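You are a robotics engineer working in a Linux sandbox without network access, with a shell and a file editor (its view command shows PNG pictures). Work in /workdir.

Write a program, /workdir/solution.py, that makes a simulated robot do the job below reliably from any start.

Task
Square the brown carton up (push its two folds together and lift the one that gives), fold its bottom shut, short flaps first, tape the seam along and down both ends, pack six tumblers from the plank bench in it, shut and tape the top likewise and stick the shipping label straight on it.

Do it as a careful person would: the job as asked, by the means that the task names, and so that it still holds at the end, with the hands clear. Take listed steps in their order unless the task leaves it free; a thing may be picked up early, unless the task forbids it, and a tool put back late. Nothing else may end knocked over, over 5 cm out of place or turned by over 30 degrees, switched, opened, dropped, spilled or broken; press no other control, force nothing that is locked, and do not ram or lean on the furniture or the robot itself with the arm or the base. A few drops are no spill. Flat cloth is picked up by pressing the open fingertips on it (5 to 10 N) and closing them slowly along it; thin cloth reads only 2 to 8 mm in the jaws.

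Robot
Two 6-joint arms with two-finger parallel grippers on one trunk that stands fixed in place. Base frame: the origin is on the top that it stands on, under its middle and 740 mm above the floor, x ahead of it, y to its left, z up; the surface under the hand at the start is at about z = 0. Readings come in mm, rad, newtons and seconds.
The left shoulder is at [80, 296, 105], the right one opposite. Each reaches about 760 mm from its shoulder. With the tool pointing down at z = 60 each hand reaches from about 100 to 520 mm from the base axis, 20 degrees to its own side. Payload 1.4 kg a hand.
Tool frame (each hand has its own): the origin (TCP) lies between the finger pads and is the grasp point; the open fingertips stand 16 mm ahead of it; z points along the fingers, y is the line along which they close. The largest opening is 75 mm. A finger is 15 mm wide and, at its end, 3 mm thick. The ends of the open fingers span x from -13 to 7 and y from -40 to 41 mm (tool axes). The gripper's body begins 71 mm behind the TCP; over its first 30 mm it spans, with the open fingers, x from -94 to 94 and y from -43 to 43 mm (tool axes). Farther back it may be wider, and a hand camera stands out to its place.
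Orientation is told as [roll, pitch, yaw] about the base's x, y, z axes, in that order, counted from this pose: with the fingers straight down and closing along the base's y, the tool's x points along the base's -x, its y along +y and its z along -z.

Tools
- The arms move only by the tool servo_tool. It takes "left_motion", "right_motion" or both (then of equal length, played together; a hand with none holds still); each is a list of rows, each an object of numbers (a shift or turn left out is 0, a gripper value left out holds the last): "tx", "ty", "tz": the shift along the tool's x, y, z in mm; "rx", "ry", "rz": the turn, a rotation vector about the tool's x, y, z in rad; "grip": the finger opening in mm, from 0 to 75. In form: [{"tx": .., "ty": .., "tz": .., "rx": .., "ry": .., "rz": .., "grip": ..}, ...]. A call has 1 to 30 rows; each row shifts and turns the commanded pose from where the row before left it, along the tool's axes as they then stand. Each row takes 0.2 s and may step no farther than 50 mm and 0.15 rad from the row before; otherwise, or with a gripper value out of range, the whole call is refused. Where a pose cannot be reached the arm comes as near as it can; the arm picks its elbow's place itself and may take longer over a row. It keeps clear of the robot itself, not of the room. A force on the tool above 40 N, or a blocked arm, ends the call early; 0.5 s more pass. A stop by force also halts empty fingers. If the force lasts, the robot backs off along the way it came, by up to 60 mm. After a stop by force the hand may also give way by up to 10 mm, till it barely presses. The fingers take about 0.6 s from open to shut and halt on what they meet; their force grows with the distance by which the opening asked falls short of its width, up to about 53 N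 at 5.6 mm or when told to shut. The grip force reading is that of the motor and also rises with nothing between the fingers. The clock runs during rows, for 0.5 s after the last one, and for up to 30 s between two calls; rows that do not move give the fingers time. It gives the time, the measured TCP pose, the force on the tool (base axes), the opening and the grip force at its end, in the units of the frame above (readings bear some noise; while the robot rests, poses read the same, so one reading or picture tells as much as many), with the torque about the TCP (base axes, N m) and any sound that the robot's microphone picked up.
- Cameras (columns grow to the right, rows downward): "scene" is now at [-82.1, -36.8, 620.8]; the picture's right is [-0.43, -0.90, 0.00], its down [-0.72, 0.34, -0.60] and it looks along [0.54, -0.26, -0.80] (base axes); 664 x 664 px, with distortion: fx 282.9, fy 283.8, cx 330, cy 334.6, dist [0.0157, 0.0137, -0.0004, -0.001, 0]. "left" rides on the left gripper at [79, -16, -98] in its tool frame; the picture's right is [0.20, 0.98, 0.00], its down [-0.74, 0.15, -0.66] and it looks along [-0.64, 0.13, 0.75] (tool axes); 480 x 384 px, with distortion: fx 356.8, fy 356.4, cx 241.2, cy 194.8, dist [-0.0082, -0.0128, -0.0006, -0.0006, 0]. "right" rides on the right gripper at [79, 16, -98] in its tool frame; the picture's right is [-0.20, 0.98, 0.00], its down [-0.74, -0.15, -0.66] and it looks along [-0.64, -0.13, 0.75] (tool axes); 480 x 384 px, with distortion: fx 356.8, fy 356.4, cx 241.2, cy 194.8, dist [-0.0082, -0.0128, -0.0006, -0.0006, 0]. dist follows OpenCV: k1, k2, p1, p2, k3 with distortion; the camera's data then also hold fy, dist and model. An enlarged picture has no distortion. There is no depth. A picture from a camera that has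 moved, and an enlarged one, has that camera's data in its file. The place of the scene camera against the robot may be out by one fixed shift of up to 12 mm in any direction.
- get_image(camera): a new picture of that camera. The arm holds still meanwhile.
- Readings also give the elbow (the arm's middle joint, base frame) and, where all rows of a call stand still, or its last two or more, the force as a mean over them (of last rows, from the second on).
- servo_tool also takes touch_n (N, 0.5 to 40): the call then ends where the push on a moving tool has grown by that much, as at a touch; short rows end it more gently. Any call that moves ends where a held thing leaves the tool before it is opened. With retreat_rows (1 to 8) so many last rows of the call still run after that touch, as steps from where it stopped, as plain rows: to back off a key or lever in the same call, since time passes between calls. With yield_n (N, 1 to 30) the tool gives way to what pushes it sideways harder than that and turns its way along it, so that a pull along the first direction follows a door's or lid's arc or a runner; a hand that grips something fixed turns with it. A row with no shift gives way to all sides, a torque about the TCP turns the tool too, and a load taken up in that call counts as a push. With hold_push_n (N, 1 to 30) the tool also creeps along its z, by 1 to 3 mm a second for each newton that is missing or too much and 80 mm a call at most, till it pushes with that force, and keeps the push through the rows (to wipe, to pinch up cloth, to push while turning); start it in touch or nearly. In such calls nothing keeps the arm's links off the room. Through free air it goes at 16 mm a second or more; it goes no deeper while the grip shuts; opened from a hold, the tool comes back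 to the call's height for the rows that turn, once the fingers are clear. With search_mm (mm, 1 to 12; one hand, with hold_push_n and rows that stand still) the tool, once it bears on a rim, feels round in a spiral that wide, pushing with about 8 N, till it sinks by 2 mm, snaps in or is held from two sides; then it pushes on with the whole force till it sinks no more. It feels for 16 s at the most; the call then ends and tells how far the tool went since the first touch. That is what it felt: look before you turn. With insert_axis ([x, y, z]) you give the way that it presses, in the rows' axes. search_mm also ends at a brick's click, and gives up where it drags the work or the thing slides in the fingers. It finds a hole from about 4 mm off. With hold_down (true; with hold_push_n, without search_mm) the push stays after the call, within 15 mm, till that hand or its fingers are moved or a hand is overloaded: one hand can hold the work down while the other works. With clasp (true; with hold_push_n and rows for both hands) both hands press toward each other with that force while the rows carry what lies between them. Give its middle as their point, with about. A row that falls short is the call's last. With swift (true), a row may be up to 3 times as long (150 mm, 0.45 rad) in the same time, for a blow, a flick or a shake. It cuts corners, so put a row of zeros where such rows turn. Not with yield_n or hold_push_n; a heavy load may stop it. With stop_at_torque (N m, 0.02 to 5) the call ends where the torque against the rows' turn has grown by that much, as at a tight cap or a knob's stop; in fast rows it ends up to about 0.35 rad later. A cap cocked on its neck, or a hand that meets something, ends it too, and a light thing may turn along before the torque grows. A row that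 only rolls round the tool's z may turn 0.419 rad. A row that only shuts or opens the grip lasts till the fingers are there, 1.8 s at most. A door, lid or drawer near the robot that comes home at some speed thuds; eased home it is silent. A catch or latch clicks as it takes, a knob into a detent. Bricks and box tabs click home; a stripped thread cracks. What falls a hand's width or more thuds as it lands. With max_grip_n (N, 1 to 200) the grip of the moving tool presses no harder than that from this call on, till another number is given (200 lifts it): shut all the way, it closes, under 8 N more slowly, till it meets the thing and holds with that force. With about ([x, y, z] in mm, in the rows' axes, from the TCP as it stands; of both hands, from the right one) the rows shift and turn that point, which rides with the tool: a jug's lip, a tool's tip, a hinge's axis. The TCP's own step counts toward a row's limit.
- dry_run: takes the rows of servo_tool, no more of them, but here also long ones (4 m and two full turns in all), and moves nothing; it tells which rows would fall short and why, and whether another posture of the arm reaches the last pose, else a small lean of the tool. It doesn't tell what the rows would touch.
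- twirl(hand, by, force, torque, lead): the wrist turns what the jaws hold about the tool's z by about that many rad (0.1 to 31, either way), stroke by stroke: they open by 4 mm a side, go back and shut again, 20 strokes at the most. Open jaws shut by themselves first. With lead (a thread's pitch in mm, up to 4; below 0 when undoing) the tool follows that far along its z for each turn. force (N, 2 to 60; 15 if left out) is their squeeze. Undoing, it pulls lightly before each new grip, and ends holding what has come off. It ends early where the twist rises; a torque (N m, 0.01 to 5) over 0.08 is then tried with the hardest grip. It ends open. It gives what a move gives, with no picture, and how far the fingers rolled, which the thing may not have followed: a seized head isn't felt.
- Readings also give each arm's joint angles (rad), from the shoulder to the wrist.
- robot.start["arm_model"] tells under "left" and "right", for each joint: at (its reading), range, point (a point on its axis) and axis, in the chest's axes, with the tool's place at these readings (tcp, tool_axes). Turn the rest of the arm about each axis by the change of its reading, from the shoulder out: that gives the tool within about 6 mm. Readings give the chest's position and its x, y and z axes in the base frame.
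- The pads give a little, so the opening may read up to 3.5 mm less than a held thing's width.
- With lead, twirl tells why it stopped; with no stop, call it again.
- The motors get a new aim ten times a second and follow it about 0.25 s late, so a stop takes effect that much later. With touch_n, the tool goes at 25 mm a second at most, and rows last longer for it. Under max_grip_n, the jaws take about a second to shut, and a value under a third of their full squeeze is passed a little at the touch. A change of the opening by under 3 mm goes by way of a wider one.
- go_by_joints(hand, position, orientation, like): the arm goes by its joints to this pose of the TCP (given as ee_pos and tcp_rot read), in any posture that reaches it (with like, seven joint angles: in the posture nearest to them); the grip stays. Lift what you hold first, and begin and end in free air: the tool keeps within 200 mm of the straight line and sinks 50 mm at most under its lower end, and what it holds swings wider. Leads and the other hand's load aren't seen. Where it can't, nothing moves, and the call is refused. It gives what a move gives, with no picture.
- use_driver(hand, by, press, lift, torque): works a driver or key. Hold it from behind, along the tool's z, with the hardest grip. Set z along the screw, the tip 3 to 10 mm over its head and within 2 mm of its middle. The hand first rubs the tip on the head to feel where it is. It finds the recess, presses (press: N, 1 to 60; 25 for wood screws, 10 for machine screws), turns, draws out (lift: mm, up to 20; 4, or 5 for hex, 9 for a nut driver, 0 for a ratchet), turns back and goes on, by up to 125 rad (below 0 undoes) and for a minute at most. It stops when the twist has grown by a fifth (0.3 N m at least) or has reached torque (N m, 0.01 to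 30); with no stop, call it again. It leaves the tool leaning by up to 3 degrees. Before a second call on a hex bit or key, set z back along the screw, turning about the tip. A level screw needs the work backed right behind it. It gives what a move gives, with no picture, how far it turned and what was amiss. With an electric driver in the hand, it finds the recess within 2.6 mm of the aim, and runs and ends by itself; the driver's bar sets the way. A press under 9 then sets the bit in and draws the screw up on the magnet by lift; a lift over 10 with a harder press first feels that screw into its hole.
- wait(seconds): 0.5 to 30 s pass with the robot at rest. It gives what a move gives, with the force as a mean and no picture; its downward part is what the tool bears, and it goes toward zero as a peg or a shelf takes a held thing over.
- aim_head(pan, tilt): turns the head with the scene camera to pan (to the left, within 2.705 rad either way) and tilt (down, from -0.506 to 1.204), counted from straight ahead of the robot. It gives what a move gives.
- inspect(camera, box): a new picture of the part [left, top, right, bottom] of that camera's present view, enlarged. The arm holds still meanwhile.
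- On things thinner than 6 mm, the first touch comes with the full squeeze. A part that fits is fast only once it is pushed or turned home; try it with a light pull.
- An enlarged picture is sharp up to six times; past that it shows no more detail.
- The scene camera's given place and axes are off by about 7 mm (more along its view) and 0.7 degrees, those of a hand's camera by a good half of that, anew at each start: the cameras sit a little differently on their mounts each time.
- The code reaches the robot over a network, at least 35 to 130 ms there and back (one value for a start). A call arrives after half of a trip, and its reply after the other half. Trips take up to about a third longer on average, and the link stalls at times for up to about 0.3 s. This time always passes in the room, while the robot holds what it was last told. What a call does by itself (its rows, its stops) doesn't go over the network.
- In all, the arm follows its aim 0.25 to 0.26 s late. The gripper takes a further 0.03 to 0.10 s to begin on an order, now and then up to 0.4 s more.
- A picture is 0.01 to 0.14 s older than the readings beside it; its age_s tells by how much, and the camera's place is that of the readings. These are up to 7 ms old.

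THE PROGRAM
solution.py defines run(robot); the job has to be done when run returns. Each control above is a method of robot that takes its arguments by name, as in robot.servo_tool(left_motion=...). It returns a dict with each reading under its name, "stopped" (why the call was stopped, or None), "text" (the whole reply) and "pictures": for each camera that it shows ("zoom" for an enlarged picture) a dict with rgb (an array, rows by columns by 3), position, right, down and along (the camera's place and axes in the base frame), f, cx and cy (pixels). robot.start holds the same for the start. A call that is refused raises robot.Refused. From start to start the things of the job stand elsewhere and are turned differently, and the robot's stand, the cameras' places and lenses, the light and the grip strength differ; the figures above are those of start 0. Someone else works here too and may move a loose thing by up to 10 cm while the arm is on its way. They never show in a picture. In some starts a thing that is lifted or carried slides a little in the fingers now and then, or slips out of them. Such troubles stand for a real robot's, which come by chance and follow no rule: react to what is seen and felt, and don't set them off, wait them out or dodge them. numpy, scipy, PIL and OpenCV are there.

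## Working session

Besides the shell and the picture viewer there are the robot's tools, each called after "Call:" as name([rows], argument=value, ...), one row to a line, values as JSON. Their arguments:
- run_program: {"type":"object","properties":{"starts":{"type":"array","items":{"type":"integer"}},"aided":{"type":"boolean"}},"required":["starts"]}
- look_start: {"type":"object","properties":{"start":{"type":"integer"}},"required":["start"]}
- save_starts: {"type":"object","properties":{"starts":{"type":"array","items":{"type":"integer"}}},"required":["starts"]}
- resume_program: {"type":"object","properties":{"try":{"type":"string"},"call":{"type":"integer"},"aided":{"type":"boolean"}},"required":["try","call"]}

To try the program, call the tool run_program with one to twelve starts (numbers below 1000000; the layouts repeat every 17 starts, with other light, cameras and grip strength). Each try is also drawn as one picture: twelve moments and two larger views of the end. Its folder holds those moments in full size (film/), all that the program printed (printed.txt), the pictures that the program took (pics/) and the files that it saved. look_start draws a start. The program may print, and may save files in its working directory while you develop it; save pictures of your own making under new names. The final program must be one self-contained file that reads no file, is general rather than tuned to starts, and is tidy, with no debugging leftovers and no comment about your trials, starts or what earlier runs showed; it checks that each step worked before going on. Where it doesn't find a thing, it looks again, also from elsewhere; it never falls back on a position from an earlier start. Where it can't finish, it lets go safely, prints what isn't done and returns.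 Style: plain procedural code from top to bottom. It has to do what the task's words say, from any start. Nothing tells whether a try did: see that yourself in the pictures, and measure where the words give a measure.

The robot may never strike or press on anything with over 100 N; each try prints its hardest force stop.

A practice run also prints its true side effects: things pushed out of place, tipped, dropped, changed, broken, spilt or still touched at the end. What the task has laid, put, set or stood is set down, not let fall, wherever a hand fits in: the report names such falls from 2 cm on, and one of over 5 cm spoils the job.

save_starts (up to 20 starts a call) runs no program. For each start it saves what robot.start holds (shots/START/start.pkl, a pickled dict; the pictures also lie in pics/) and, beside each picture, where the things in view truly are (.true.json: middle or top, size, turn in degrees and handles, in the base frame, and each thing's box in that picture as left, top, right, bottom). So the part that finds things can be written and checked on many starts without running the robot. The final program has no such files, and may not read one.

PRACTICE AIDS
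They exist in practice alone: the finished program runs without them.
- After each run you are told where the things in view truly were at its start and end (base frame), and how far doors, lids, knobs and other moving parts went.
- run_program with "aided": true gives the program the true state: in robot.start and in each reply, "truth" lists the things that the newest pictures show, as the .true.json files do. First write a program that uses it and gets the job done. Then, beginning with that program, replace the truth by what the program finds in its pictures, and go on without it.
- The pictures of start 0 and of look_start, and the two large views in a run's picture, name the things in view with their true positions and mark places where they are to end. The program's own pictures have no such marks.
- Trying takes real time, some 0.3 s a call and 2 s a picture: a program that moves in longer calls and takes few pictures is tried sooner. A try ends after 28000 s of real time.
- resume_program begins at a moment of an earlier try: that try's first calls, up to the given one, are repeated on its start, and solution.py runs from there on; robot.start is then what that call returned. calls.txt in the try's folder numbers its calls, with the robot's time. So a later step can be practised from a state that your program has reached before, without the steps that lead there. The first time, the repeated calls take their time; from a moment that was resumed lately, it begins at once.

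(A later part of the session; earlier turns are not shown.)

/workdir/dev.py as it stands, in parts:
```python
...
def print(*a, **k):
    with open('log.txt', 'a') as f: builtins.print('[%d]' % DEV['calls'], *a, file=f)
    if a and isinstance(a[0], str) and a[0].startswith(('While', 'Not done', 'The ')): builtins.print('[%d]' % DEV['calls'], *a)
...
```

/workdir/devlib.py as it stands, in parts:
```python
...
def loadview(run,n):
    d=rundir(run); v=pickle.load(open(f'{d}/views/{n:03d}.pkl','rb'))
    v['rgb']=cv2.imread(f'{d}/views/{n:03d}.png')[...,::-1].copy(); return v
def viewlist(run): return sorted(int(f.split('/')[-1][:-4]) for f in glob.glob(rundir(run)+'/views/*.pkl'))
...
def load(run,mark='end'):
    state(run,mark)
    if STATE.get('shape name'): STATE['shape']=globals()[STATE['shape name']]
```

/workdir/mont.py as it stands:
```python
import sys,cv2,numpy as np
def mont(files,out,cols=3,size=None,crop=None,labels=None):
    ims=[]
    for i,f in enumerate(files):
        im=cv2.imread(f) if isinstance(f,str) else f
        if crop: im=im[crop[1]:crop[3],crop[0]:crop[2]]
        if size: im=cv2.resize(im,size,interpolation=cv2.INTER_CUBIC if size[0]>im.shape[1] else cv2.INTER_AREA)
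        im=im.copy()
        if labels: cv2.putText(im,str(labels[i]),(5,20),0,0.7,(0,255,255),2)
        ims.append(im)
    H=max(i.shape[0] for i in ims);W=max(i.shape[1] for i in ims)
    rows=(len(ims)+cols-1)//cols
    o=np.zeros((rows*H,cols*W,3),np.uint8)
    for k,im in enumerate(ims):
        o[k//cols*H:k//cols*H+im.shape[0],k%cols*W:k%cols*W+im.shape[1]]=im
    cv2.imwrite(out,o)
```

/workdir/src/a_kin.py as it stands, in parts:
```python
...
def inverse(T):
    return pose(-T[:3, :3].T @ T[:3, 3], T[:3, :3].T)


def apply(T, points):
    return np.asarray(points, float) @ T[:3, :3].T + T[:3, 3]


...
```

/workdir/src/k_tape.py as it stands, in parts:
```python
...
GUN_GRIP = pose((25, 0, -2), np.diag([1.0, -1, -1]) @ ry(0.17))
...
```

Call:
run_program(starts=[0,2,4,9], aided=true)

```text
start 0: the program ran to its end; ended at 614 s after 294 calls; force stops 0; side effects: none; picture: runs/081_start0/film.png
truly, at the start (base frame, mm): tumbler middle [315.0, -142.0, 29.0], turned -34.0 degrees; brown carton inside top [215.0, -459.0, 74.0], turned -48.0 degrees; tumbler middle [351.0, -256.0, 29.0], turned -64.0 degrees; tumbler middle [171.0, -127.0, 29.0], turned -77.0 degrees; tumbler middle [250.0, -197.0, 29.0], turned -54.0 degrees; tumbler middle [475.0, -276.0, 29.0], turned -133.0 degrees; tumbler middle [272.0, -50.0, 29.0], turned -69.0 degrees; shipping label middle [414.0, -134.0, 75.0], turned -40.0 degrees; brown carton front top flap middle [306.0, -379.0, 2.0], turned to 0.0 degrees (shut 90.0, open 0.0); brown carton left top flap middle [283.0, -359.0, 8.0], turned to 0.0 degrees (shut 90.0, open 0.0); label feeder middle [436.0, -109.0, 38.0], turned -40.0 degrees; brown carton back top flap middle [399.0, -483.0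, 11.0], turned to 0.0 degrees (shut 90.0, open 0.0); brown carton left wall middle [225.0, -410.0, 8.0], turned to 2.0 degrees (shut 90.0, open 0.0); brown carton back wall middle [338.0, -537.0, 11.0], turned to 178.0 degrees (shut 90.0, open 0.0); brown carton left bottom flap middle [167.0, -462.0, 8.0], turned to 0.0 degrees (shut 90.0, open 0.0); brown carton front bottom flap middle [184.0, -487.0, 2.0], turned to 0.0 degrees (shut 90.0, open 0.0)
truly, at the end (base frame, mm): brown carton middle [201.0, 35.0, 117.0], turned -163.0 degrees; tumbler middle [463.0, -362.0, 29.0], turned -80.0 degrees; brown carton inside top [222.0, -34.0, 156.0], turned -163.0 degrees; tumbler middle [395.0, 41.0, 29.0], turned 100.0 degrees; tumbler middle [380.0, 140.0, 29.0], turned -37.0 degrees; tumbler middle [498.0, -444.0, 29.0], turned 180.0 degrees; tumbler middle [358.0, 238.0, 29.0], turned -73.0 degrees; tumbler middle [475.0, -276.0, 29.0], turned -133.0 degrees; shipping label middle [414.0, -134.0, 75.0], turned -40.0 degrees; brown carton back bottom flap middle [226.0, -70.0, 162.0], turned to 90.0 degrees (shut 90.0, open 0.0); brown carton back wall middle [237.0, -104.0, 117.0], turned to 92.7 degrees (shut 90.0, open 0.0); brown carton right bottom flap middle [156.0, -55.0, 158.0], turned to 90.0 degrees (shut 90.0, open 0.0); brown carton left bottom flap middle [282.0, -14.0, 158.0], turned to 90.0 degrees (shut 90.0, open 0.0); brown carton front bottom flap middle [212.0, 1.0, 162.0], turned to 90.3 degrees (shut 90.0, open 0.0); brown carton right wall middle [122.0, -64.0, 117.0], turned to 87.3 degrees (shut 90.0, open 0.0); brown carton left wall middle [316.0, -5.0, 117.0], turned to 87.3 degrees (shut 90.0, open 0.0)
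truly, parts that move: brown carton front top flap turns from 90 (shut) to 0 (open) degrees: 0 at the start, 0 to 1.7 on the way, 1.7 at the end; brown carton left top flap turns from 90 (shut) to 0 (open) degrees: 0 at the start, 0 to 0 on the way, 0 at the end; brown carton back top flap turns from 90 (shut) to 0 (open) degrees: 0 at the start, 0 to 0.1 on the way, 0.1 at the end; brown carton left wall turns from 90 (shut) to 0 (open) degrees: 2 at the start, 2 to 135 on the way, 87.3 at the end; brown carton back wall turns from 90 (shut) to 0 (open) degrees: 178 at the start, 45 to 178 on the way, 92.7 at the end; brown carton left bottom flap turns from 90 (shut) to 0 (open) degrees: 0 at the start, 0 to 152.5 on the way, 90 at the end; brown carton front bottom flap turns from 90 (shut) to 0 (open) degrees: 0 at the start, -1.4 to 90.3 on the way, 90.3 at the end; brown carton back bottom flap turns from 90 (shut) to 0 (open) degrees: 0 at the start, -1.5 to 90.3 on the way, 90 at the end
[206] While taping the bottom: the right hand cannot reach along its way
[292] While taping the bottom: the tape does not run unbroken along the seam and down both ends
halted
calls 294 clock 612 real 751

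start 2: the program ran to its end; ended at 1156 s after 597 calls; force stops 0; side effects: none; picture: runs/081_start2/film.png
truly, at the start (base frame, mm): tumbler middle [269.0, 6.0, 29.0], turned -106.0 degrees; brown carton inside top [144.0, -153.0, 74.0], turned -86.0 degrees; tumbler middle [337.0, 95.0, 29.0], turned -98.0 degrees; tumbler middle [184.0, 84.0, 29.0], turned -82.0 degrees; tumbler middle [309.0, 208.0, 29.0], turned -109.0 degrees; tumbler middle [212.0, 179.0, 29.0], turned -66.0 degrees; tumbler middle [186.0, 9.0, 29.0], turned -96.0 degrees; shipping label middle [384.0, -43.0, 75.0], turned -92.0 degrees; brown carton back top flap middle [275.0, -283.0, 11.0], turned to 0.0 degrees (shut 90.0, open 0.0); carton leaflet middle [591.0, -367.0, 133.0], turned -81.0 degrees; brown carton back wall middle [194.0, -289.0, 11.0], turned to 178.0 degrees (shut 90.0, open 0.0); brown carton front top flap middle [264.0, -143.0, 2.0], turned to 0.0 degrees (shut 90.0, open 0.0); brown carton left top flap middle [258.0, -114.0, 8.0], turned to 0.0 degrees (shut 90.0, open 0.0); label feeder middle [417.0, -45.0, 38.0], turned -92.0 degrees; red tape gun middle [173.0, -487.0, 29.0], turned 15.0 degrees; brown carton left wall middle [181.0, -120.0, 8.0], turned to 2.0 degrees (shut 90.0, open 0.0)
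truly, at the end (base frame, mm): brown carton middle [182.0, 33.0, 47.0], turned 9.0 degrees; tumbler middle [190.0, -5.0, 33.0], turned -143.0 degrees; shipping label middle [199.0, -60.0, 95.0], turned -78.0 degrees; brown carton back top flap middle [203.0, -73.0, 93.0], turned to 90.2 degrees (shut 90.0, open 0.0); brown carton right top flap middle [261.0, -29.0, 89.0], turned to 89.9 degrees (shut 90.0, open 0.0)
truly, parts that move: brown carton back top flap turns from 90 (shut) to 0 (open) degrees: 0 at the start, 0 to 90.3 on the way, 90.2 at the end; brown carton back wall turns from 90 (shut) to 0 (open) degrees: 178 at the start, 45 to 178 on the way, 91.9 at the end; brown carton front top flap turns from 90 (shut) to 0 (open) degrees: 0 at the start, 0 to 90.3 on the way, 90.2 at the end; brown carton left top flap turns from 90 (shut) to 0 (open) degrees: 0 at the start, 0 to 113.7 on the way, 89.9 at the end; brown carton left wall turns from 90 (shut) to 0 (open) degrees: 2 at the start, 2 to 135 on the way, 88.1 at the end; brown carton left bottom flap turns from 90 (shut) to 0 (open) degrees: 0 at the start, 0 to 152.8 on the way, 89.7 at the end; brown carton front bottom flap turns from 90 (shut) to 0 (open) degrees: 0 at the start, 0 to 90.4 on the way, 90 at the end; brown carton back bottom flap turns from 90 (shut) to 0 (open) degrees: 0 at the start, 0 to 90.3 on the way, 90 at the end
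[275] While turning the carton upright: the carton has not turned over
calls 597 clock 1156 real 1336

start 4: the program ran to its end; ended at 708 s after 344 calls; force stops 0; side effects: none; picture: runs/081_start4/film.png
truly, at the start (base frame, mm): tumbler middle [239.0, -89.0, 29.0], turned -45.0 degrees; tumbler middle [400.0, -301.0, 29.0], turned 38.0 degrees; tumbler middle [239.0, -204.0, 29.0], turned -45.0 degrees; tumbler middle [354.0, -204.0, 29.0], turned -45.0 degrees; tumbler middle [296.0, -146.0, 29.0], turned -45.0 degrees; tumbler middle [182.0, -146.0, 29.0], turned -45.0 degrees; shipping label middle [469.0, -267.0, 75.0], turned -45.0 degrees; label feeder middle [492.0, -243.0, 38.0], turned -45.0 degrees; brown carton left top flap middle [376.0, -387.0, 8.0], turned to 0.0 degrees (shut 90.0, open 0.0); brown carton front top flap middle [400.0, -406.0, 2.0], turned to 0.0 degrees (shut 90.0, open 0.0); brown carton left wall middle [322.0, -442.0, 8.0], turned to 2.0 degrees (shut 90.0, open 0.0); brown carton back top flap middle [499.0, -505.0, 11.0], turned to 0.0 degrees (shut 90.0, open 0.0); brown carton left bottom flap middle [267.0, -497.0, 8.0], turned to 0.0 degrees (shut 90.0, open 0.0); brown carton front bottom flap middle [285.0, -521.0, 2.0], turned to 0.0 degrees (shut 90.0, open 0.0); brown carton back wall middle [442.0, -562.0, 11.0], turned to 178.0 degrees (shut 90.0, open 0.0); brown carton back bottom flap middle [384.0, -620.0, 11.0], turned to 0.0 degrees (shut 90.0, open 0.0)
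truly, at the end (base frame, mm): brown carton middle [186.0, 33.0, 117.0], turned -169.0 degrees; tumbler middle [425.0, -142.0, 29.0], turned 3.0 degrees; brown carton inside top [199.0, -38.0, 156.0], turned -169.0 degrees; tumbler middle [405.0, -40.0, 29.0], turned -26.0 degrees; tumbler middle [380.0, 60.0, 29.0], turned 89.0 degrees; tumbler middle [362.0, 159.0, 29.0], turned -64.0 degrees; tumbler middle [501.0, -99.0, 29.0], turned 71.0 degrees; tumbler middle [460.0, 121.0, 29.0], turned 145.0 degrees; shipping label middle [469.0, -267.0, 75.0], turned -45.0 degrees; brown carton back bottom flap middle [200.0, -74.0, 162.0], turned to 90.3 degrees (shut 90.0, open 0.0); brown carton back wall middle [207.0, -109.0, 117.0], turned to 92.8 degrees (shut 90.0, open 0.0); brown carton left bottom flap middle [261.0, -24.0, 158.0], turned to 90.0 degrees (shut 90.0, open 0.0); brown carton right bottom flap middle [131.0, -52.0, 158.0], turned to 90.0 degrees (shut 90.0, open 0.0); brown carton front bottom flap middle [192.0, -2.0, 162.0], turned to 90.3 degrees (shut 90.0, open 0.0); brown carton left wall middle [296.0, -19.0, 117.0], turned to 87.2 degrees (shut 90.0, open 0.0)
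truly, parts that move: brown carton left top flap turns from 90 (shut) to 0 (open) degrees: 0 at the start, 0 to 0 on the way, 0 at the end; brown carton front top flap turns from 90 (shut) to 0 (open) degrees: 0 at the start, 0 to 2.3 on the way, 2.2 at the end; brown carton left wall turns from 90 (shut) to 0 (open) degrees: 2 at the start, 2 to 135 on the way, 87.2 at the end; brown carton back top flap turns from 90 (shut) to 0 (open) degrees: 0 at the start, 0 to 0.7 on the way, 0.7 at the end; brown carton left bottom flap turns from 90 (shut) to 0 (open) degrees: 0 at the start, 0 to 152.4 on the way, 90 at the end; brown carton front bottom flap turns from 90 (shut) to 0 (open) degrees: 0 at the start, -1.4 to 90.3 on the way, 90.3 at the end; brown carton back wall turns from 90 (shut) to 0 (open) degrees: 178 at the start, 45 to 178 on the way, 92.8 at the end; brown carton back bottom flap turns from 90 (shut) to 0 (open) degrees: 0 at the start, -1.4 to 90.3 on the way, 90.3 at the end
[275] While taping the bottom: the tape does not run unbroken along the seam and down both ends
[342] While taping the bottom: the tape does not run unbroken along the seam and down both ends
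halted
calls 344 clock 706 real 908

start 9: the program ran to its end; ended at 750 s after 383 calls; force stops 0; side effects: none; picture: runs/081_start9/film.png
truly, at the start (base frame, mm): tumbler middle [189.0, 83.0, 29.0], turned -100.0 degrees; brown carton inside top [94.0, -78.0, 74.0], turned -91.0 degrees; tumbler middle [343.0, -130.0, 29.0], turned -110.0 degrees; tumbler middle [199.0, 161.0, 29.0], turned -60.0 degrees; tumbler middle [369.0, 267.0, 29.0], turned -89.0 degrees; tumbler middle [278.0, 168.0, 29.0], turned -63.0 degrees; tumbler middle [208.0, 301.0, 29.0], turned -79.0 degrees; shipping label middle [312.0, 22.0, 75.0], turned -81.0 degrees; carton leaflet middle [588.0, -196.0, 133.0], turned -88.0 degrees; brown carton back top flap middle [213.0, -220.0, 11.0], turned to 0.0 degrees (shut 90.0, open 0.0); red tape gun middle [194.0, -430.0, 29.0], turned 0.0 degrees; label feeder middle [344.0, 26.0, 38.0], turned -81.0 degrees; brown carton back wall middle [132.0, -219.0, 11.0], turned to 178.0 degrees (shut 90.0, open 0.0); brown carton front top flap middle [215.0, -80.0, 2.0], turned to 0.0 degrees (shut 90.0, open 0.0); brown carton left top flap middle [212.0, -50.0, 8.0], turned to 0.0 degrees (shut 90.0, open 0.0); brown carton back bottom flap middle [51.0, -218.0, 11.0], turned to 0.0 degrees (shut 90.0, open 0.0)
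truly, at the end (base frame, mm): brown carton middle [182.0, 25.0, 104.0], turned -84.0 degrees; tumbler middle [359.0, 322.0, 29.0], turned -79.0 degrees; tumbler middle [360.0, -202.0, 29.0], turned -124.0 degrees; tumbler middle [276.0, 402.0, 29.0], turned -9.0 degrees; tumbler middle [199.0, 460.0, 29.0], turned -71.0 degrees; tumbler middle [402.0, -282.0, 29.0], turned 130.0 degrees; shipping label middle [411.0, 93.0, 75.0], turned -82.0 degrees; brown carton back wall middle [196.0, -118.0, 103.0], turned to 91.7 degrees (shut 90.0, open 0.0); brown carton back bottom flap middle [238.0, -78.0, 104.0], turned to 90.1 degrees (shut 90.0, open 0.0); brown carton front top flap middle [101.0, 17.0, 104.0], turned to 0.0 degrees (shut 90.0, open 0.0); brown carton front bottom flap middle [230.0, -6.0, 103.0], turned to 90.3 degrees (shut 90.0, open 0.0); brown carton back top flap middle [115.0, -125.0, 103.0], turned to 1.2 degrees (shut 90.0, open 0.0); brown carton right bottom flap middle [231.0, -45.0, 170.0], turned to 89.9 degrees (shut 90.0, open 0.0); brown carton right wall middle [189.0, -49.0, 205.0], turned to 88.3 degrees (shut 90.0, open 0.0); brown carton right top flap middle [112.0, -57.0, 205.0], turned to -0.0 degrees (shut 90.0, open 0.0); brown carton left wall middle [189.0, -43.0, 2.0], turned to 88.3 degrees (shut 90.0, open 0.0)
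truly, parts that move: brown carton back top flap turns from 90 (shut) to 0 (open) degrees: 0 at the start, 0 to 5.1 on the way, 1.2 at the end; brown carton back wall turns from 90 (shut) to 0 (open) degrees: 178 at the start, 45 to 178 on the way, 91.7 at the end; brown carton front top flap turns from 90 (shut) to 0 (open) degrees: 0 at the start, 0 to 2.1 on the way, 0 at the end; brown carton left top flap turns from 90 (shut) to 0 (open) degrees: 0 at the start, 0 to 1.2 on the way, 1.2 at the end; brown carton back bottom flap turns from 90 (shut) to 0 (open) degrees: 0 at the start, -0.1 to 90.3 on the way, 90.1 at the end; brown carton left wall turns from 90 (shut) to 0 (open) degrees: 2 at the start, 2 to 135 on the way, 88.3 at the end; brown carton left bottom flap turns from 90 (shut) to 0 (open) degrees: 0 at the start, 0 to 152.5 on the way, 89.9 at the end; brown carton front bottom flap turns from 90 (shut) to 0 (open) degrees: 0 at the start, 0 to 90.3 on the way, 90.3 at the end
[100] While making room: a tumbler is not where it was
[291] While taping the bottom: the tape does not run unbroken along the seam and down both ends
[381] While turning the carton upright: the carton has not turned over
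halted
calls 383 clock 748 real 967
```

View /workdir/runs/081_start2/film.png

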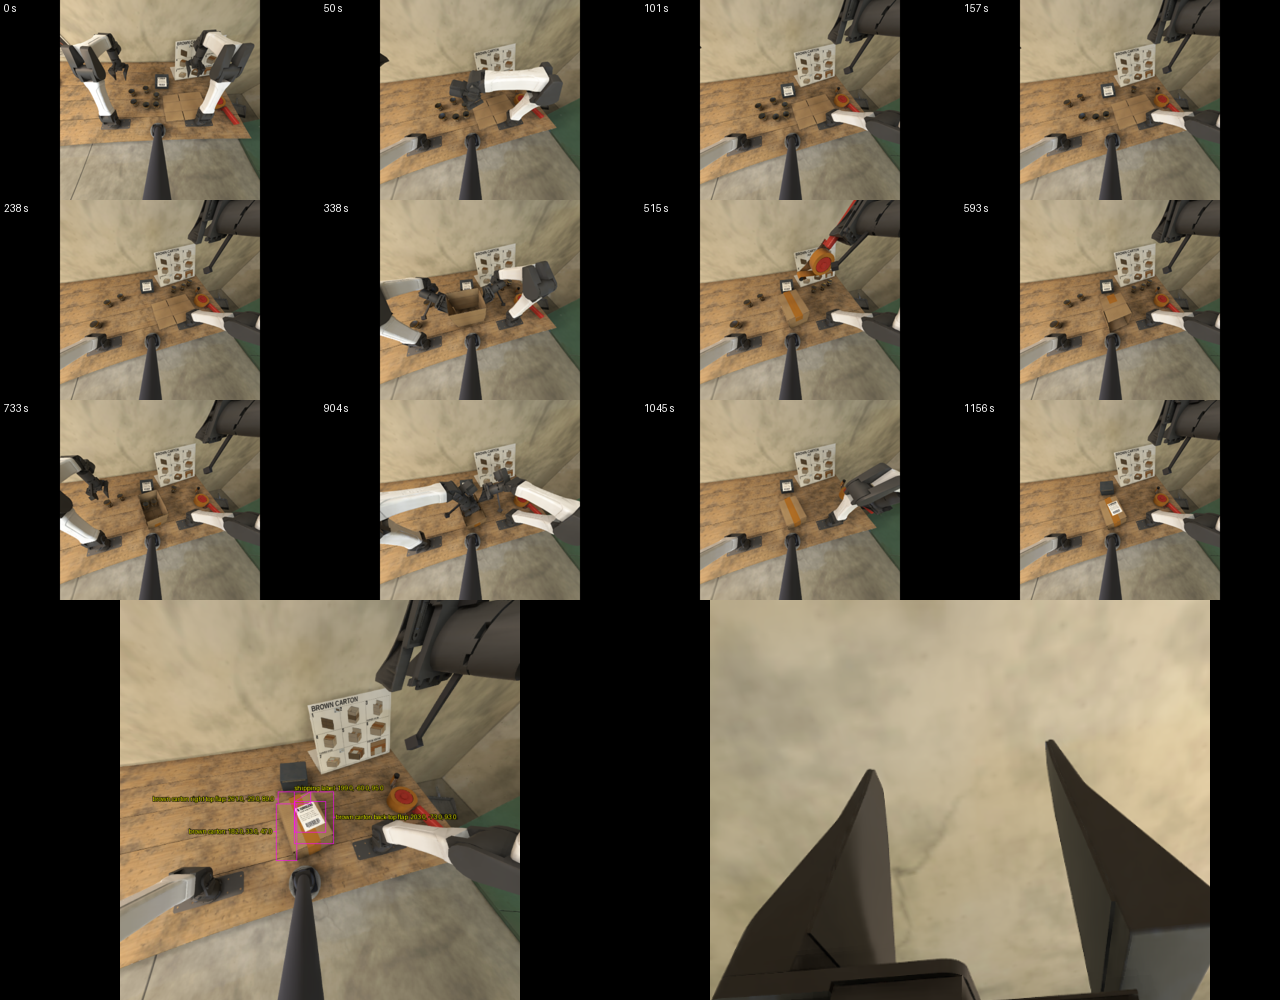

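```bash
cd /workdir; W=150 HIDE='take|tight|roll|tumblers' ./o 081_start2 545 600; for s in 0 4 9; do W=130 HIDE='take|tight|tumblers' ./o 081_start$s 200 300 | sed -n '/MARK fold_bottom_long/,$p' | awk '/MARK trouble|tape shows/{n++} n<2 || /While|shows/' | head -52; done
```

```text
/workdir/runs/081_start2
[545] confirm label (np.float64(0.004850152850285657), np.float64(0.00048092289880000973))
[552] C=([182,33,47.0],10,90) Ft=90 Kt=90 Lt=90 Rt=90
[566] C=([182,33,47.0],9,90) Ft=90 Kt=90 Lt=90 Rt=90
[571] carton [191 -36] 8.9 [0.88 0.88 0 ]
[571] C=([182,33,47.0],9,90) Kt=90
[592] carton [191 -36] 9.0 [0.89 0.89 0 ]
[592] C=([182,33,47.0],9,90) Kt=90
[592] label [-0.56 -23.59] 3.1469080475571083 [100.58 76.35]
[592] MARK stick_label clock 1138.6 real 1325 cpu 157
[592] slide feeder 14
[597] MARK return_feeder clock 1155.9 real 1336 cpu 158
[597] MARK end clock 1155.9 real 1336 cpu 158
[203] MARK fold_bottom_long_flaps clock 420.9 real 503 cpu 75
[205] gun [587.37 -711.45] 44.77927408648307 0.4716981132075472
[205] gun goal [257.37 -621.45] 44.77927408648307
[205] drag gun 1 18
[206] While taping the bottom: the right hand cannot reach along its way
[206] MARK trouble1 clock 431.2 real 514 cpu 77
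[208] C=([177,29,117.0],-168,90) Fb=52 I=([193,-41,156.0],-168)
[214] carton [191 -40] 12.2 [0.86 0.91 -2.5 ]
[214] C=([177,29,117.0],-168,90) Fb=52 I=([193,-41,156.0],-168) Kb=52
[224] gun [586.84 -711.71] 44.37926649670865 0.5471698113207547
[224] gun goal [256.84 -621.71] 44.37926649670865
[224] drag gun 1 18
[227] drag -10.0 [-8 1 -15]
[228] drag -10.0 [-12 0 -13]
[229] drag -10.0 [-7 -2 -9]
[230] drag -9.0 [-7 -1 -7]
[234] gun [284.91 -638.47] 42.13448508647537 0.8867924528301887
[236] confirm gun 0.76 [4.1 2.8 0 ] 0.6
[241] palm 25
[243] confirm 0.91 0.91 0
[246] carton [192 -46] 8.1 0.84
[246] C=([179,29,116.0],-169,90) I=([193,-42,156.0],-169)
[246] palm 25
[249] gun sideways -5.0 0.4
[250] roll (-130, -52, 88, 0, 0) [125 -2 -55] 21.7 
[251] roll (-116, -52, 88, 5.5, -1) [107 -0 -53] 21.7 
[252] roll (-116, -25, 88, 5.5, -0.5) [106 -0 -28] 21.7 
[253] roll (-116, -4, 88, 5.5, -0.5) [103 0 -4] 21.7 
[254] roll (-130, -4, 88, 0, 0) [125 -0 -5] 21.7 rip
[255] HEARD snap
[255] roll (-130, -52, 88, 0, 0) [126 -0 -56] 21.7 snap
[256] roll (-116, -52, 88, 7.5, -1) [102 2 -51] 21.8 rip
[257] roll (-116, -25, 88, 7.5, -0.5) [99 -1 -31] 21.8 
[258] roll (-116, -4, 88, 7.5, -0.5) [98 -1 -8] 21.8 
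[259] roll (-116, -4, 88, 1.5, 0) [105 1 -5] 21.7 rip
[260] roll (-92, 17, 88, 0, 0) [78 1 14] 21.7 
[261] roll (-88, 12, 88, 0.5, 5.5) [69 -3 6] 21.7 rip
[262] roll (-48, 12, 88, 0.5, 5.5) [31 -1 6] 21.7 rip
[263] C=([176,29,116.0],-169,90) I=([190,-42,156.0],-169)
[267] roll (-10, 12, 70, 1, 5) [-4 -0 5] 21.7 rip, rip, rip
[268] roll (35, 12, 55, 1, 5) [-43 -0 4] 21.7 rip
[269] roll (70, 12, 42, 1, 5) [-83 6 4] 21.7 rip, rip
[270] roll (95, 12, 35, 1, 5) [-130 13 -13] 21.7 
[271] roll (126, -11, 30, 0, 0) [-131 -4 -14] 21.7 
[273] roll (116, -25, 30, -6, 0.7) [-95 -11 -0] 21.7 
[274] roll (116, -52, 30, -6, 0.7) [-78 -12 -2] 21.7 
[275] C=([195,33,116.0],-165,90) I=([215,-36,156.0],-165)
[276] roll (116, -52, 42, -4, 0) [-70 -3 -4] 21.7 
[277] roll (116, -52, 52, -4, 0) [-78 -4 -32] 21.7 
[278] HEARD snap
[278] roll (116, -52, 62, -4, 0) [-82 7 -36] 21.7 snap
[279] roll (145, 30, 55, 0, 0) [-150 10 27] 21.7 
[210] MARK fold_bottom_long_flaps clock 422.4 real 525 cpu 80
[212] gun [557.14 -752.77] 45.073159465633815 0.6415094339622641
[212] gun goal [377.14 -542.77] 45.073159465633815
[212] drag gun 1 18
[215] drag -10.0 [-6 -0 -13]
[216] drag -10.0 [-12 3 -12]
[217] drag -10.0 [-10 -0 -9]
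[218] drag -9.0 [-8 -1 -8]
[222] gun [372.43 -563.6 ] 31.747058056373646 0.9056603773584906
[224] confirm gun 0.75 [10.1 2 0 ] 0.1
[229] palm 25
[231] confirm 0.93 0.93 0
[234] carton [192 -38] 11.0 0.87
[234] C=([186,32,116.0],-169,90) I=([200,-39,156.0],-169)
[234] palm 25
[237] gun sideways -6.0 0.29
[238] roll (-130, -52, 88, 0, 0) [127 0 -54] 21.9 
[239] roll (-116, -52, 88, 5.5, -1) [110 1 -52] 21.9 rip
[240] roll (-116, -25, 88, 5.5, -0.5) [110 -2 -29] 21.9 rip
[241] roll (-116, -4, 88, 5.5, -0.5) [98 2 1] 21.9 rip
[242] roll (-116, -4, 88, 1.5, 0) [74 3 1] 21.9 
[243] roll (-92, 17, 88, 0, 0) [79 -4 13] 21.9 
[244] roll (-88, 12, 88, 0.5, 5.5) [66 -6 1] 21.9 rip
[245] roll (-48, 12, 88, 0.5, 5.5) [25 -3 1] 21.9 
[246] C=([186,32,116.0],-169,90) I=([200,-39,156.0],-169)
[250] roll (-10, 12, 70, 1, 5) [-10 1 1] 21.9 rip, rip
[251] roll (35, 12, 55, 1, 5) [-43 2 1] 21.9 rip, rip
[252] roll (70, 12, 42, 1, 5) [-86 8 1] 21.9 rip
[253] roll (95, 12, 35, 1, 5) [-130 11 -14] 21.9 
[254] roll (126, -11, 30, 0, 0) [-129 -5 -13] 21.9 
[256] roll (116, -25, 30, -6, 0.7) [-73 -26 7] 21.9 
[257] roll (116, -52, 30, -6, 0.7) [-55 -24 6] 21.9 
[258] C=([186,33,116.0],-169,90) I=([199,-38,156.0],-169)
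[259] roll (116, -52, 42, -4, 0) [-41 -20 3] 21.9 
[260] roll (116, -52, 52, -4, 0) [-32 -17 1] 21.9 
[261] roll (116, -52, 62, -4, 0) [-41 5 -2] 21.9 snap, rip
[262] roll (145, 30, 55, 0, 0) [-147 13 27] 21.9 rip
[265] HEARD snap
[275] carton [194 -37] 10.9 [0.82 0.65 0.88 -2.5 ]
[275] C=([186,33,117.0],-169,90) I=([199,-38,156.0],-169)
[275] tape shows [np.float64(1.0), np.float64(0.07142857142857142)]
[275] While taping the bottom: the tape does not run unbroken along the seam and down both ends
[275] ['tape_bottom', 'tape_shut']
[236] MARK fold_bottom_long_flaps clock 434.7 real 545 cpu 86
[238] gun [106.07 -445.65] 0.5284125400994524 0.5471698113207547
[240] confirm gun 0.85 [-0.8 0.6 0 ] 0.4
[242] STOP ["right hand out of reach, approached as far as the arm can: row 3 (row 3: the arm would meet the robot's body; short b
[243] STOP ["right hand out of reach, approached as far as the arm can: row 1 (row 1: the arm would meet the robot's body; short b
[245] palm 25
[247] confirm 0.87 0.82 2
[250] carton [187 -42] 10.7 0.85
[250] C=([177,28,116.0],-170,90) I=([190,-43,156.0],-170)
[250] palm 25
[254] gun sideways -6.25 0.49
[255] roll (-130, -52, 88, 0, 0) [126 -1 -56] 21.7 
[256] roll (-116, -52, 88, 5.5, -1) [109 1 -51] 21.7 
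[257] roll (-116, -25, 88, 5.5, -0.5) [109 -1 -29] 21.7 rip
[258] roll (-116, -4, 88, 5.5, -0.5) [109 -2 -8] 21.7 rip
[259] roll (-116, -4, 88, 1.5, 0) [114 -3 -9] 21.7 
[260] roll (-92, 17, 88, 0, 0) [89 1 15] 21.7 
[261] roll (-88, 12, 88, 0.5, 5.5) [79 -1 8] 21.7 rip
[262] roll (-48, 12, 88, 0.5, 5.5) [43 1 9] 21.7 rip
[263] C=([177,28,116.0],-170,90) I=([190,-43,156.0],-170)
[267] roll (-10, 12, 70, 1, 5) [0 2 10] 21.7 rip, rip, rip
[268] roll (35, 12, 55, 1, 5) [-41 -1 8] 21.7 rip
[269] roll (70, 12, 42, 1, 5) [-79 5 7] 21.7 rip, rip
[270] roll (95, 12, 35, 1, 5) [-138 11 -16] 21.7 
[271] roll (126, -11, 30, 0, 0) [-129 -5 -15] 21.7 
[273] roll (116, -25, 30, -6, 0.7) [-72 -23 10] 21.7 rip
[274] roll (116, -52, 30, -6, 0.7) [-55 -24 7] 21.7 
[275] C=([178,28,116.0],-169,90) I=([192,-42,156.0],-169)
[276] roll (116, -52, 42, -4, 0) [-38 -22 5] 21.7 
[277] roll (116, -52, 52, -4, 0) [-21 -23 3] 21.7 
[278] roll (116, -52, 62, -4, 0) [-16 -13 2] 21.8 
[279] roll (145, 30, 55, 0, 0) [-150 16 28] 21.7 snap, rip, rip, rip
[282] HEARD snap
[291] carton [192 -40] 11.6 [0.81 0.63 0.83 -2.5 ]
[291] C=([178,29,117.0],-169,90) I=([192,-42,156.0],-169)
[291] tape shows [np.float64(1.0), np.float64(0.7857142857142857)]
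[291] While taping the bottom: the tape does not run unbroken along the seam and down both ends
[291] ['tape_bottom', 'tape_shut']
```

```bash
cd /workdir; grep -n "def fit_gun" -B3 -A26 src/e_see.py; grep -n "def tape_shares" -A12 src/*.py; W=130 HIDE='take|tight|tumblers' ./o 081_start2 215 290 | grep -v "C=" | head -50;  W=130 HIDE='take|tight|tumblers' ./o 081_start2 470 540 | grep  "roll\|gun" | head -30
```

```text
265-                                + [(-64, w, 13 * np.sign(sight[0] + 64)) for w in (-5, 0, 5)]))
266-
267-
268:def fit_gun(view, gun):
269-    """The pose of the gun where it lies, counted from the middle of its handle, and how well it fits."""
270-    def moved(x):
271-        return gun @ pose(ROLL + (*x[:2], 0), rz(x[2])) @ pose(-ROLL)
272-
273-    x, share = fit_outline(view, red_parts(view), lambda x: gun_outline(view, moved(x)), vec(30, 30, 0.3))
274-    return moved(x), share
275-
276-
277-def find_leaflet(view):
278-    """The leaflet shows as a leaning white board with three rows of three drawings. Gives a score and the pose of its
279-    lower edge, x to its back."""
280-    light = cv2.GaussianBlur(tones(view)[..., 0], (0, 0), 1.0)
281-    cells = np.array(list(itertools.product((50, 137, 225), (-139, -4, 132))))
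282-    around = np.array([(0, 0), (15, 0), (-15, 0), (0, 15), (0, -15), (0, 58), (0, -58), (-30, 50), (30, -50)])
283-    points = (cells[:, None] + around).reshape(-1, 2) @ np.array([LEAFLET_UP, Y])
284-    best = (-1, pose((650, -150, 0), rz(0.25)))
285-    for span, step, yaws in ((500, 12, np.arange(-1.2, 1.2, 0.1)), (24, 3, np.arange(-0.16, 0.17, 0.02))):
286-        start = best[1]
287-        places = start[:3, 3] + level_grid(-span, span, -span, span, step).reshape(-1, 1, 3)
288-        for yaw in yaw_of(start) + yaws:
289-            values, inside = (a.reshape(-1, 9, 9) for a in sample(view, places + points @ rz(yaw).T, light))
290-            scores = (np.clip(values[..., 5:].min(2) - values[..., :5].mean(2), -0.3, 0.4) * inside.all(2)).mean(1)
291-            best = max(best, (scores.max(), pose(places[scores.argmax(), 0], rz(yaw))), key=lambda option: option[0])
292-    face = pieces_of(loop([v * LEAFLET_UP + u * Y for v, u in ((2, 210), (2, -210), (306, -210), (306, 210))]), 40)
293-    return best[0], fit_edges(view, lambda T: apply(T, face), best[1], 12, 0, False)[0]
294-
src/e_see.py:316:def tape_shares(view, points):
src/e_see.py-317-    """1 where the picture shows the orange of the tape at these points, else 0."""
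src/e_see.py-318-    values, inside = sample(view, points, tones(view))
src/e_see.py-319-    return (inside & (values[..., 1] > 1.5)).astype(float)
/workdir/runs/081_start2
[216] confirm 0.81 0.8 1
[219] carton [196 -49] 9.4 0.82
[219] palm 25
[222] gun sideways -1.75 0.49
[223] roll (-130, -52, 88, 0, 0) [124 -3 -55] 22.0 
[224] roll (-116, -52, 88, 5.5, -1) [109 -0 -53] 22.0 
[225] roll (-116, -25, 88, 5.5, -0.5) [108 -1 -28] 22.0 rip
[226] roll (-116, -4, 88, 5.5, -0.5) [103 1 1] 22.0 rip
[227] roll (-116, -4, 88, 1.5, 0) [107 3 2] 22.0 
[228] roll (-92, 17, 88, 0, 0) [80 -2 14] 22.0 
[229] roll (-88, 12, 88, 0.5, 5.5) [74 -2 10] 22.0 rip
[230] roll (-48, 12, 88, 0.5, 5.5) [38 0 11] 22.0 rip
[235] roll (-10, 12, 70, 1, 5) [0 3 10] 22.0 rip, rip, rip
[236] roll (35, 12, 55, 1, 5) [-41 -1 9] 22.0 rip
[237] roll (70, 12, 42, 1, 5) [-74 -0 10] 22.0 rip, rip
[238] roll (95, 12, 35, 1, 5) [-97 3 10] 22.0 rip
[239] roll (126, -11, 30, 0, 0) [-130 -0 -15] 22.0 
[241] roll (116, -25, 30, -6, 0.7) [-109 -5 -23] 22.0 rip
[242] roll (116, -52, 30, -6, 0.7) [-110 -2 -49] 22.0 rip
[244] roll (116, -52, 42, -4, 0) [-110 -0 -52] 22.0 
[245] HEARD snap
[245] roll (116, -52, 52, -4, 0) [-109 -0 -52] 22.0 snap
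[246] roll (145, 30, 55, 0, 0) [-149 4 27] 22.0 
[259] carton [195 -46] 12.4 [0.76 0.64 0.77 -2.5 ]
[259] tape shows [np.float64(1.0), np.float64(1.0)]
[259] MARK tape_bottom clock 536.0 real 654 cpu 85
[259] clasp left 18 0.25 [37 37 37]
[259] clasp right 16 0.7 [37 37 37]
[261] confirm 0.83 0.81 1
[267] carton [183 -46] 9.9 [0.92 0.61 0.93 2.5 ]
[267] clasp left 20 0.25 [22 37 37]
[267] clasp right 24 0.5 [37 37 30]
[269] confirm 0.92 0.92 0
[275] carton [183 -48] 8.5 [0.5 0.89 0.89 0 ]
[275] While turning the carton upright: the carton has not turned over
[275] ['turn_upright', 'tip_over']
[275] MARK trouble1 clock 576.6 real 707 cpu 92
[283] carton [183 -50] 8.9 [0.88 0.91 2.5 ]
[487] gun [87.94 -526.98] 14.54277626713652 0.7358490566037735
[489] confirm gun 0.93 [-0.1 -1.6 0 ] 0.5
[502] gun sideways -0.75 0.49
[503] roll (-130, -43, 88, 0, 0) [124 -3 -50] 21.6 
[504] roll (-116, -43, 88, 5.5, -1) [109 1 -45] 21.6 rip
[505] roll (-116, -25, 88, 5.5, -0.5) [108 -1 -30] 21.6 rip
[506] roll (-116, -4, 88, 5.5, -0.5) [108 -0 -10] 21.6 rip
[507] roll (-116, -4, 88, 1.5, 0) [112 0 -8] 21.6 
[508] roll (-92, 17, 88, 0, 0) [85 -0 12] 21.6 
[509] roll (-88, 12, 88, 0.5, 5.5) [82 0 10] 21.6 rip
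[510] roll (-48, 12, 88, 0.5, 5.5) [41 0 11] 21.6 rip
[515] roll (-10, 12, 70, 1, 5) [1 2 11] 21.6 rip, rip
[516] roll (35, 12, 55, 1, 5) [-39 1 9] 21.6 rip, rip
[517] roll (70, 12, 42, 1, 5) [-72 0 9] 21.6 rip, rip
[518] roll (95, 12, 35, 1, 5) [-97 1 10] 21.6 rip
[519] roll (126, -11, 30, 0, 0) [-130 -0 -16] 21.6 
[521] roll (116, -25, 30, -6, 0.7) [-115 -4 -28] 21.6 rip
[522] roll (116, -43, 30, -6, 0.7) [-116 -1 -49] 21.6 rip, snap, rip
[524] roll (116, -43, 42, -4, 0) [-114 -0 -47] 21.6 
[525] roll (116, -43, 52, -4, 0) [-114 -1 -48] 21.6 snap
[526] roll (145, 30, 55, 0, 0) [-148 3 25] 21.6 
```

```bash
cd /workdir; sed -n 240,266p src/e_see.py; grep -n "def fit_outline" -A22 src/e_see.py; cat > t.py <<'E'
from devlib import *
ims=[]
for run,lo,hi in (('081_start0',224,279),('081_start4',212,262),('081_start9',237,279),('081_start2',205,246),('081_start2',485,526)):
    load(run,'end')
    for n in viewlist(run):
        if not lo<=n<=hi: continue
        v=loadview(run,n)
        g=[t for t in v['truth'] or [] if 'tape gun' in t['name']]
        if g: 
            t=g[0]; H=v['hands']['right']
            print(run,n,v['name'],t['centre'],t.get('yaw'),t.get('tilt'),'in hand',apply(inverse(H),t['centre']).round(1) if v['gaps']['right']<30 else '', 'nominal',apply(inverse(GUN_GRIP),(90,18,0)).round(1) if v['gaps']['right']<30 else '')
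E
python3 t.py; python3 - <<'E'
from devlib import *
ims=[]
for run,n in (('081_start4',224),('081_start4',237),('081_start9',254),('081_start4',246),('081_start2',502),('081_start4',222)):
    v=loadview(run,n); im=v['rgb'][...,::-1]; ims.append(cv2.resize(im,(420,420)))
cv2.imwrite('v/a.png',np.vstack([np.hstack(ims[:3]),np.hstack(ims[3:])]))
E
```

```text
    """Finds the numbers for which outline(numbers), points in space, runs along the mask's border; spread is their
    usual size. Gives them and the share of the points that fit."""
    mask = mask.astype(np.uint8)
    depth = cv2.distanceTransform(mask, cv2.DIST_L2, 5) - cv2.distanceTransform(1 - mask, cv2.DIST_L2, 5)

    def misfit(x):
        points = outline(x * spread)
        uv = project(view, points)
        values = map_coordinates(depth, uv.T[::-1], order=1, mode='nearest')
        values = values * np.linalg.norm(points - view['T'][:3, 3], axis=1) / view['K'][0, 0]
        return np.r_[np.where(((uv > 0) & (uv < mask.shape[::-1])).all(1), values, 2.5), x]

    x = np.zeros(len(spread))
    for scale in (10, 3, 1):
        x = least_squares(misfit, x, loss='cauchy', f_scale=scale, diff_step=None, max_nfev=30).x
    return x * spread, np.mean(np.abs(misfit(x)[:-len(x)]) < 2)


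def gun_outline(view, gun):
    """The rim of the red hub and the handle's sides and end, as the camera sees them."""
    sight = apply(inverse(gun), view['T'][:3, 3])
    normal = unit(np.cross(X, sight))
    side = np.sign(normal) * [0, 5, 10] + 6 * normal
    return apply(gun, np.vstack([ring_of(38, ROLL + 25 * np.sign(sight[2]) * Z)]
                                + [u * X + s * side for u in range(-52, 45, 8) for s in (1, -1)]
                                + [(-64, w, 13 * np.sign(sight[0] + 64)) for w in (-5, 0, 5)]))

239:def fit_outline(view, mask, outline, spread):
240-    """Finds the numbers for which outline(numbers), points in space, runs along the mask's border; spread is their
241-    usual size. Gives them and the share of the points that fit."""
242-    mask = mask.astype(np.uint8)
243-    depth = cv2.distanceTransform(mask, cv2.DIST_L2, 5) - cv2.distanceTransform(1 - mask, cv2.DIST_L2, 5)
244-
245-    def misfit(x):
246-        points = outline(x * spread)
247-        uv = project(view, points)
248-        values = map_coordinates(depth, uv.T[::-1], order=1, mode='nearest')
249-        values = values * np.linalg.norm(points - view['T'][:3, 3], axis=1) / view['K'][0, 0]
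250-        return np.r_[np.where(((uv > 0) & (uv < mask.shape[::-1])).all(1), values, 2.5), x]
251-
252-    x = np.zeros(len(spread))
253-    for scale in (10, 3, 1):
254-        x = least_squares(misfit, x, loss='cauchy', f_scale=scale, diff_step=None, max_nfev=30).x
255-    return x * spread, np.mean(np.abs(misfit(x)[:-len(x)]) < 2)
256-
257-
258-def gun_outline(view, gun):
259-    """The rim of the red hub and the handle's sides and end, as the camera sees them."""
260-    sight = apply(inverse(gun), view['T'][:3, 3])
261-    normal = unit(np.cross(X, sight))
081_start0 236 right [339.0, -570.0, 29.0] 42.0 0 in hand  nominal 
081_start0 243 scene [336.0, -571.0, 120.0] 42.0 5 in hand [ 55.6 -13.7   7.2] nominal [ 64.4 -18.    9. ]
081_start0 246 scene [336.0, -571.0, 120.0] 42.0 5 in hand [ 55.7 -13.8   7.7] nominal [ 64.4 -18.    9. ]
081_start0 249 scene [364.0, -21.0, 351.0] -2.0 90 in hand [ 56.8 -17.2   9.8] nominal [ 64.4 -18.    9. ]
081_start0 263 scene [273.0, -31.0, 317.0] -75.0 88 in hand [ 57.4 -17.5  10.4] nominal [ 64.4 -18.    9. ]
081_start0 275 scene [-18.0, -78.0, 254.0] 5.0 87 in hand [ 49.5 -16.    9.3] nominal [ 64.4 -18.    9. ]
081_start4 224 right [442.0, -502.0, 29.0] 32.0 0 in hand  nominal 
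081_start4 231 scene [440.0, -502.0, 123.0] 32.0 1 in hand [ 57.  -13.3   7.8] nominal [ 64.4 -18.    9. ]
081_start4 234 scene [440.0, -502.0, 123.0] 32.0 1 in hand [ 57.1 -13.5   8.1] nominal [ 64.4 -18.    9. ]
081_start4 237 scene [365.0, -3.0, 356.0] -14.0 90 in hand [ 53.2 -18.6  11.2] nominal [ 64.4 -18.    9. ]
081_start4 246 scene [274.0, -19.0, 316.0] -105.0 86 in hand [ 53.  -20.2  10.4] nominal [ 64.4 -18.    9. ]
081_start4 258 scene [5.0, -77.0, 256.0] 2.0 87 in hand [ 51.9 -18.    9.4] nominal [ 64.4 -18.    9. ]
081_start9 240 right [194.0, -430.0, 29.0] 0.0 0 in hand  nominal 
081_start9 247 scene [189.0, -436.0, 137.0] 1.0 1 in hand [ 59.2 -10.7  22.5] nominal [ 64.4 -18.    9. ]
081_start9 250 scene [189.0, -436.0, 138.0] 1.0 1 in hand [ 59.4 -10.7  21.6] nominal [ 64.4 -18.    9. ]
081_start9 254 scene [353.0, -8.0, 357.0] 33.0 91 in hand [ 50.9 -12.1  22. ] nominal [ 64.4 -18.    9. ]
081_start9 263 scene [276.0, -24.0, 318.0] -3.0 90 in hand [ 59.7 -15.1  22.2] nominal [ 64.4 -18.    9. ]
081_start9 275 scene [1.0, -83.0, 252.0] 5.0 88 in hand [ 52.5 -13.4  22.7] nominal [ 64.4 -18.    9. ]
081_start2 210 right [173.0, -487.0, 29.0] 15.0 0 in hand  nominal 
081_start2 216 scene [172.0, -493.0, 124.0] 15.0 1 in hand [ 64.1 -16.7  11.4] nominal [ 64.4 -18.    9. ]
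081_start2 219 scene [172.0, -493.0, 124.0] 15.0 1 in hand [ 64.1 -16.8  11.6] nominal [ 64.4 -18.    9. ]
081_start2 222 scene [370.0, -23.0, 349.0] 10.0 90 in hand [ 61.3 -20.2   7.9] nominal [ 64.4 -18.    9. ]
081_start2 231 scene [284.0, -36.0, 320.0] 14.0 90 in hand [ 62.2 -20.8   7.8] nominal [ 64.4 -18.    9. ]
081_start2 243 scene [-14.0, -84.0, 224.0] 10.0 90 in hand [ 63.6 -13.   10.5] nominal [ 64.4 -18.    9. ]
081_start2 489 right [175.0, -486.0, 29.0] 14.0 0 in hand  nominal 
081_start2 496 scene [173.0, -492.0, 123.0] 15.0 1 in hand [ 67.1 -16.8   8.9] nominal [ 64.4 -18.    9. ]
081_start2 499 scene [173.0, -492.0, 123.0] 15.0 1 in hand [ 67.2 -16.9   9. ] nominal [ 64.4 -18.    9. ]
081_start2 502 scene [366.0, -10.0, 274.0] 9.0 90 in hand [ 65.  -20.7   5.5] nominal [ 64.4 -18.    9. ]
081_start2 511 scene [284.0, -21.0, 249.0] 31.0 91 in hand [ 65.5 -20.8   5.6] nominal [ 64.4 -18.    9. ]
081_start2 523 scene [-15.0, -72.0, 158.0] 11.0 90 in hand [ 68.9 -14.3   8.2] nominal [ 64.4 -18.    9. ]
```

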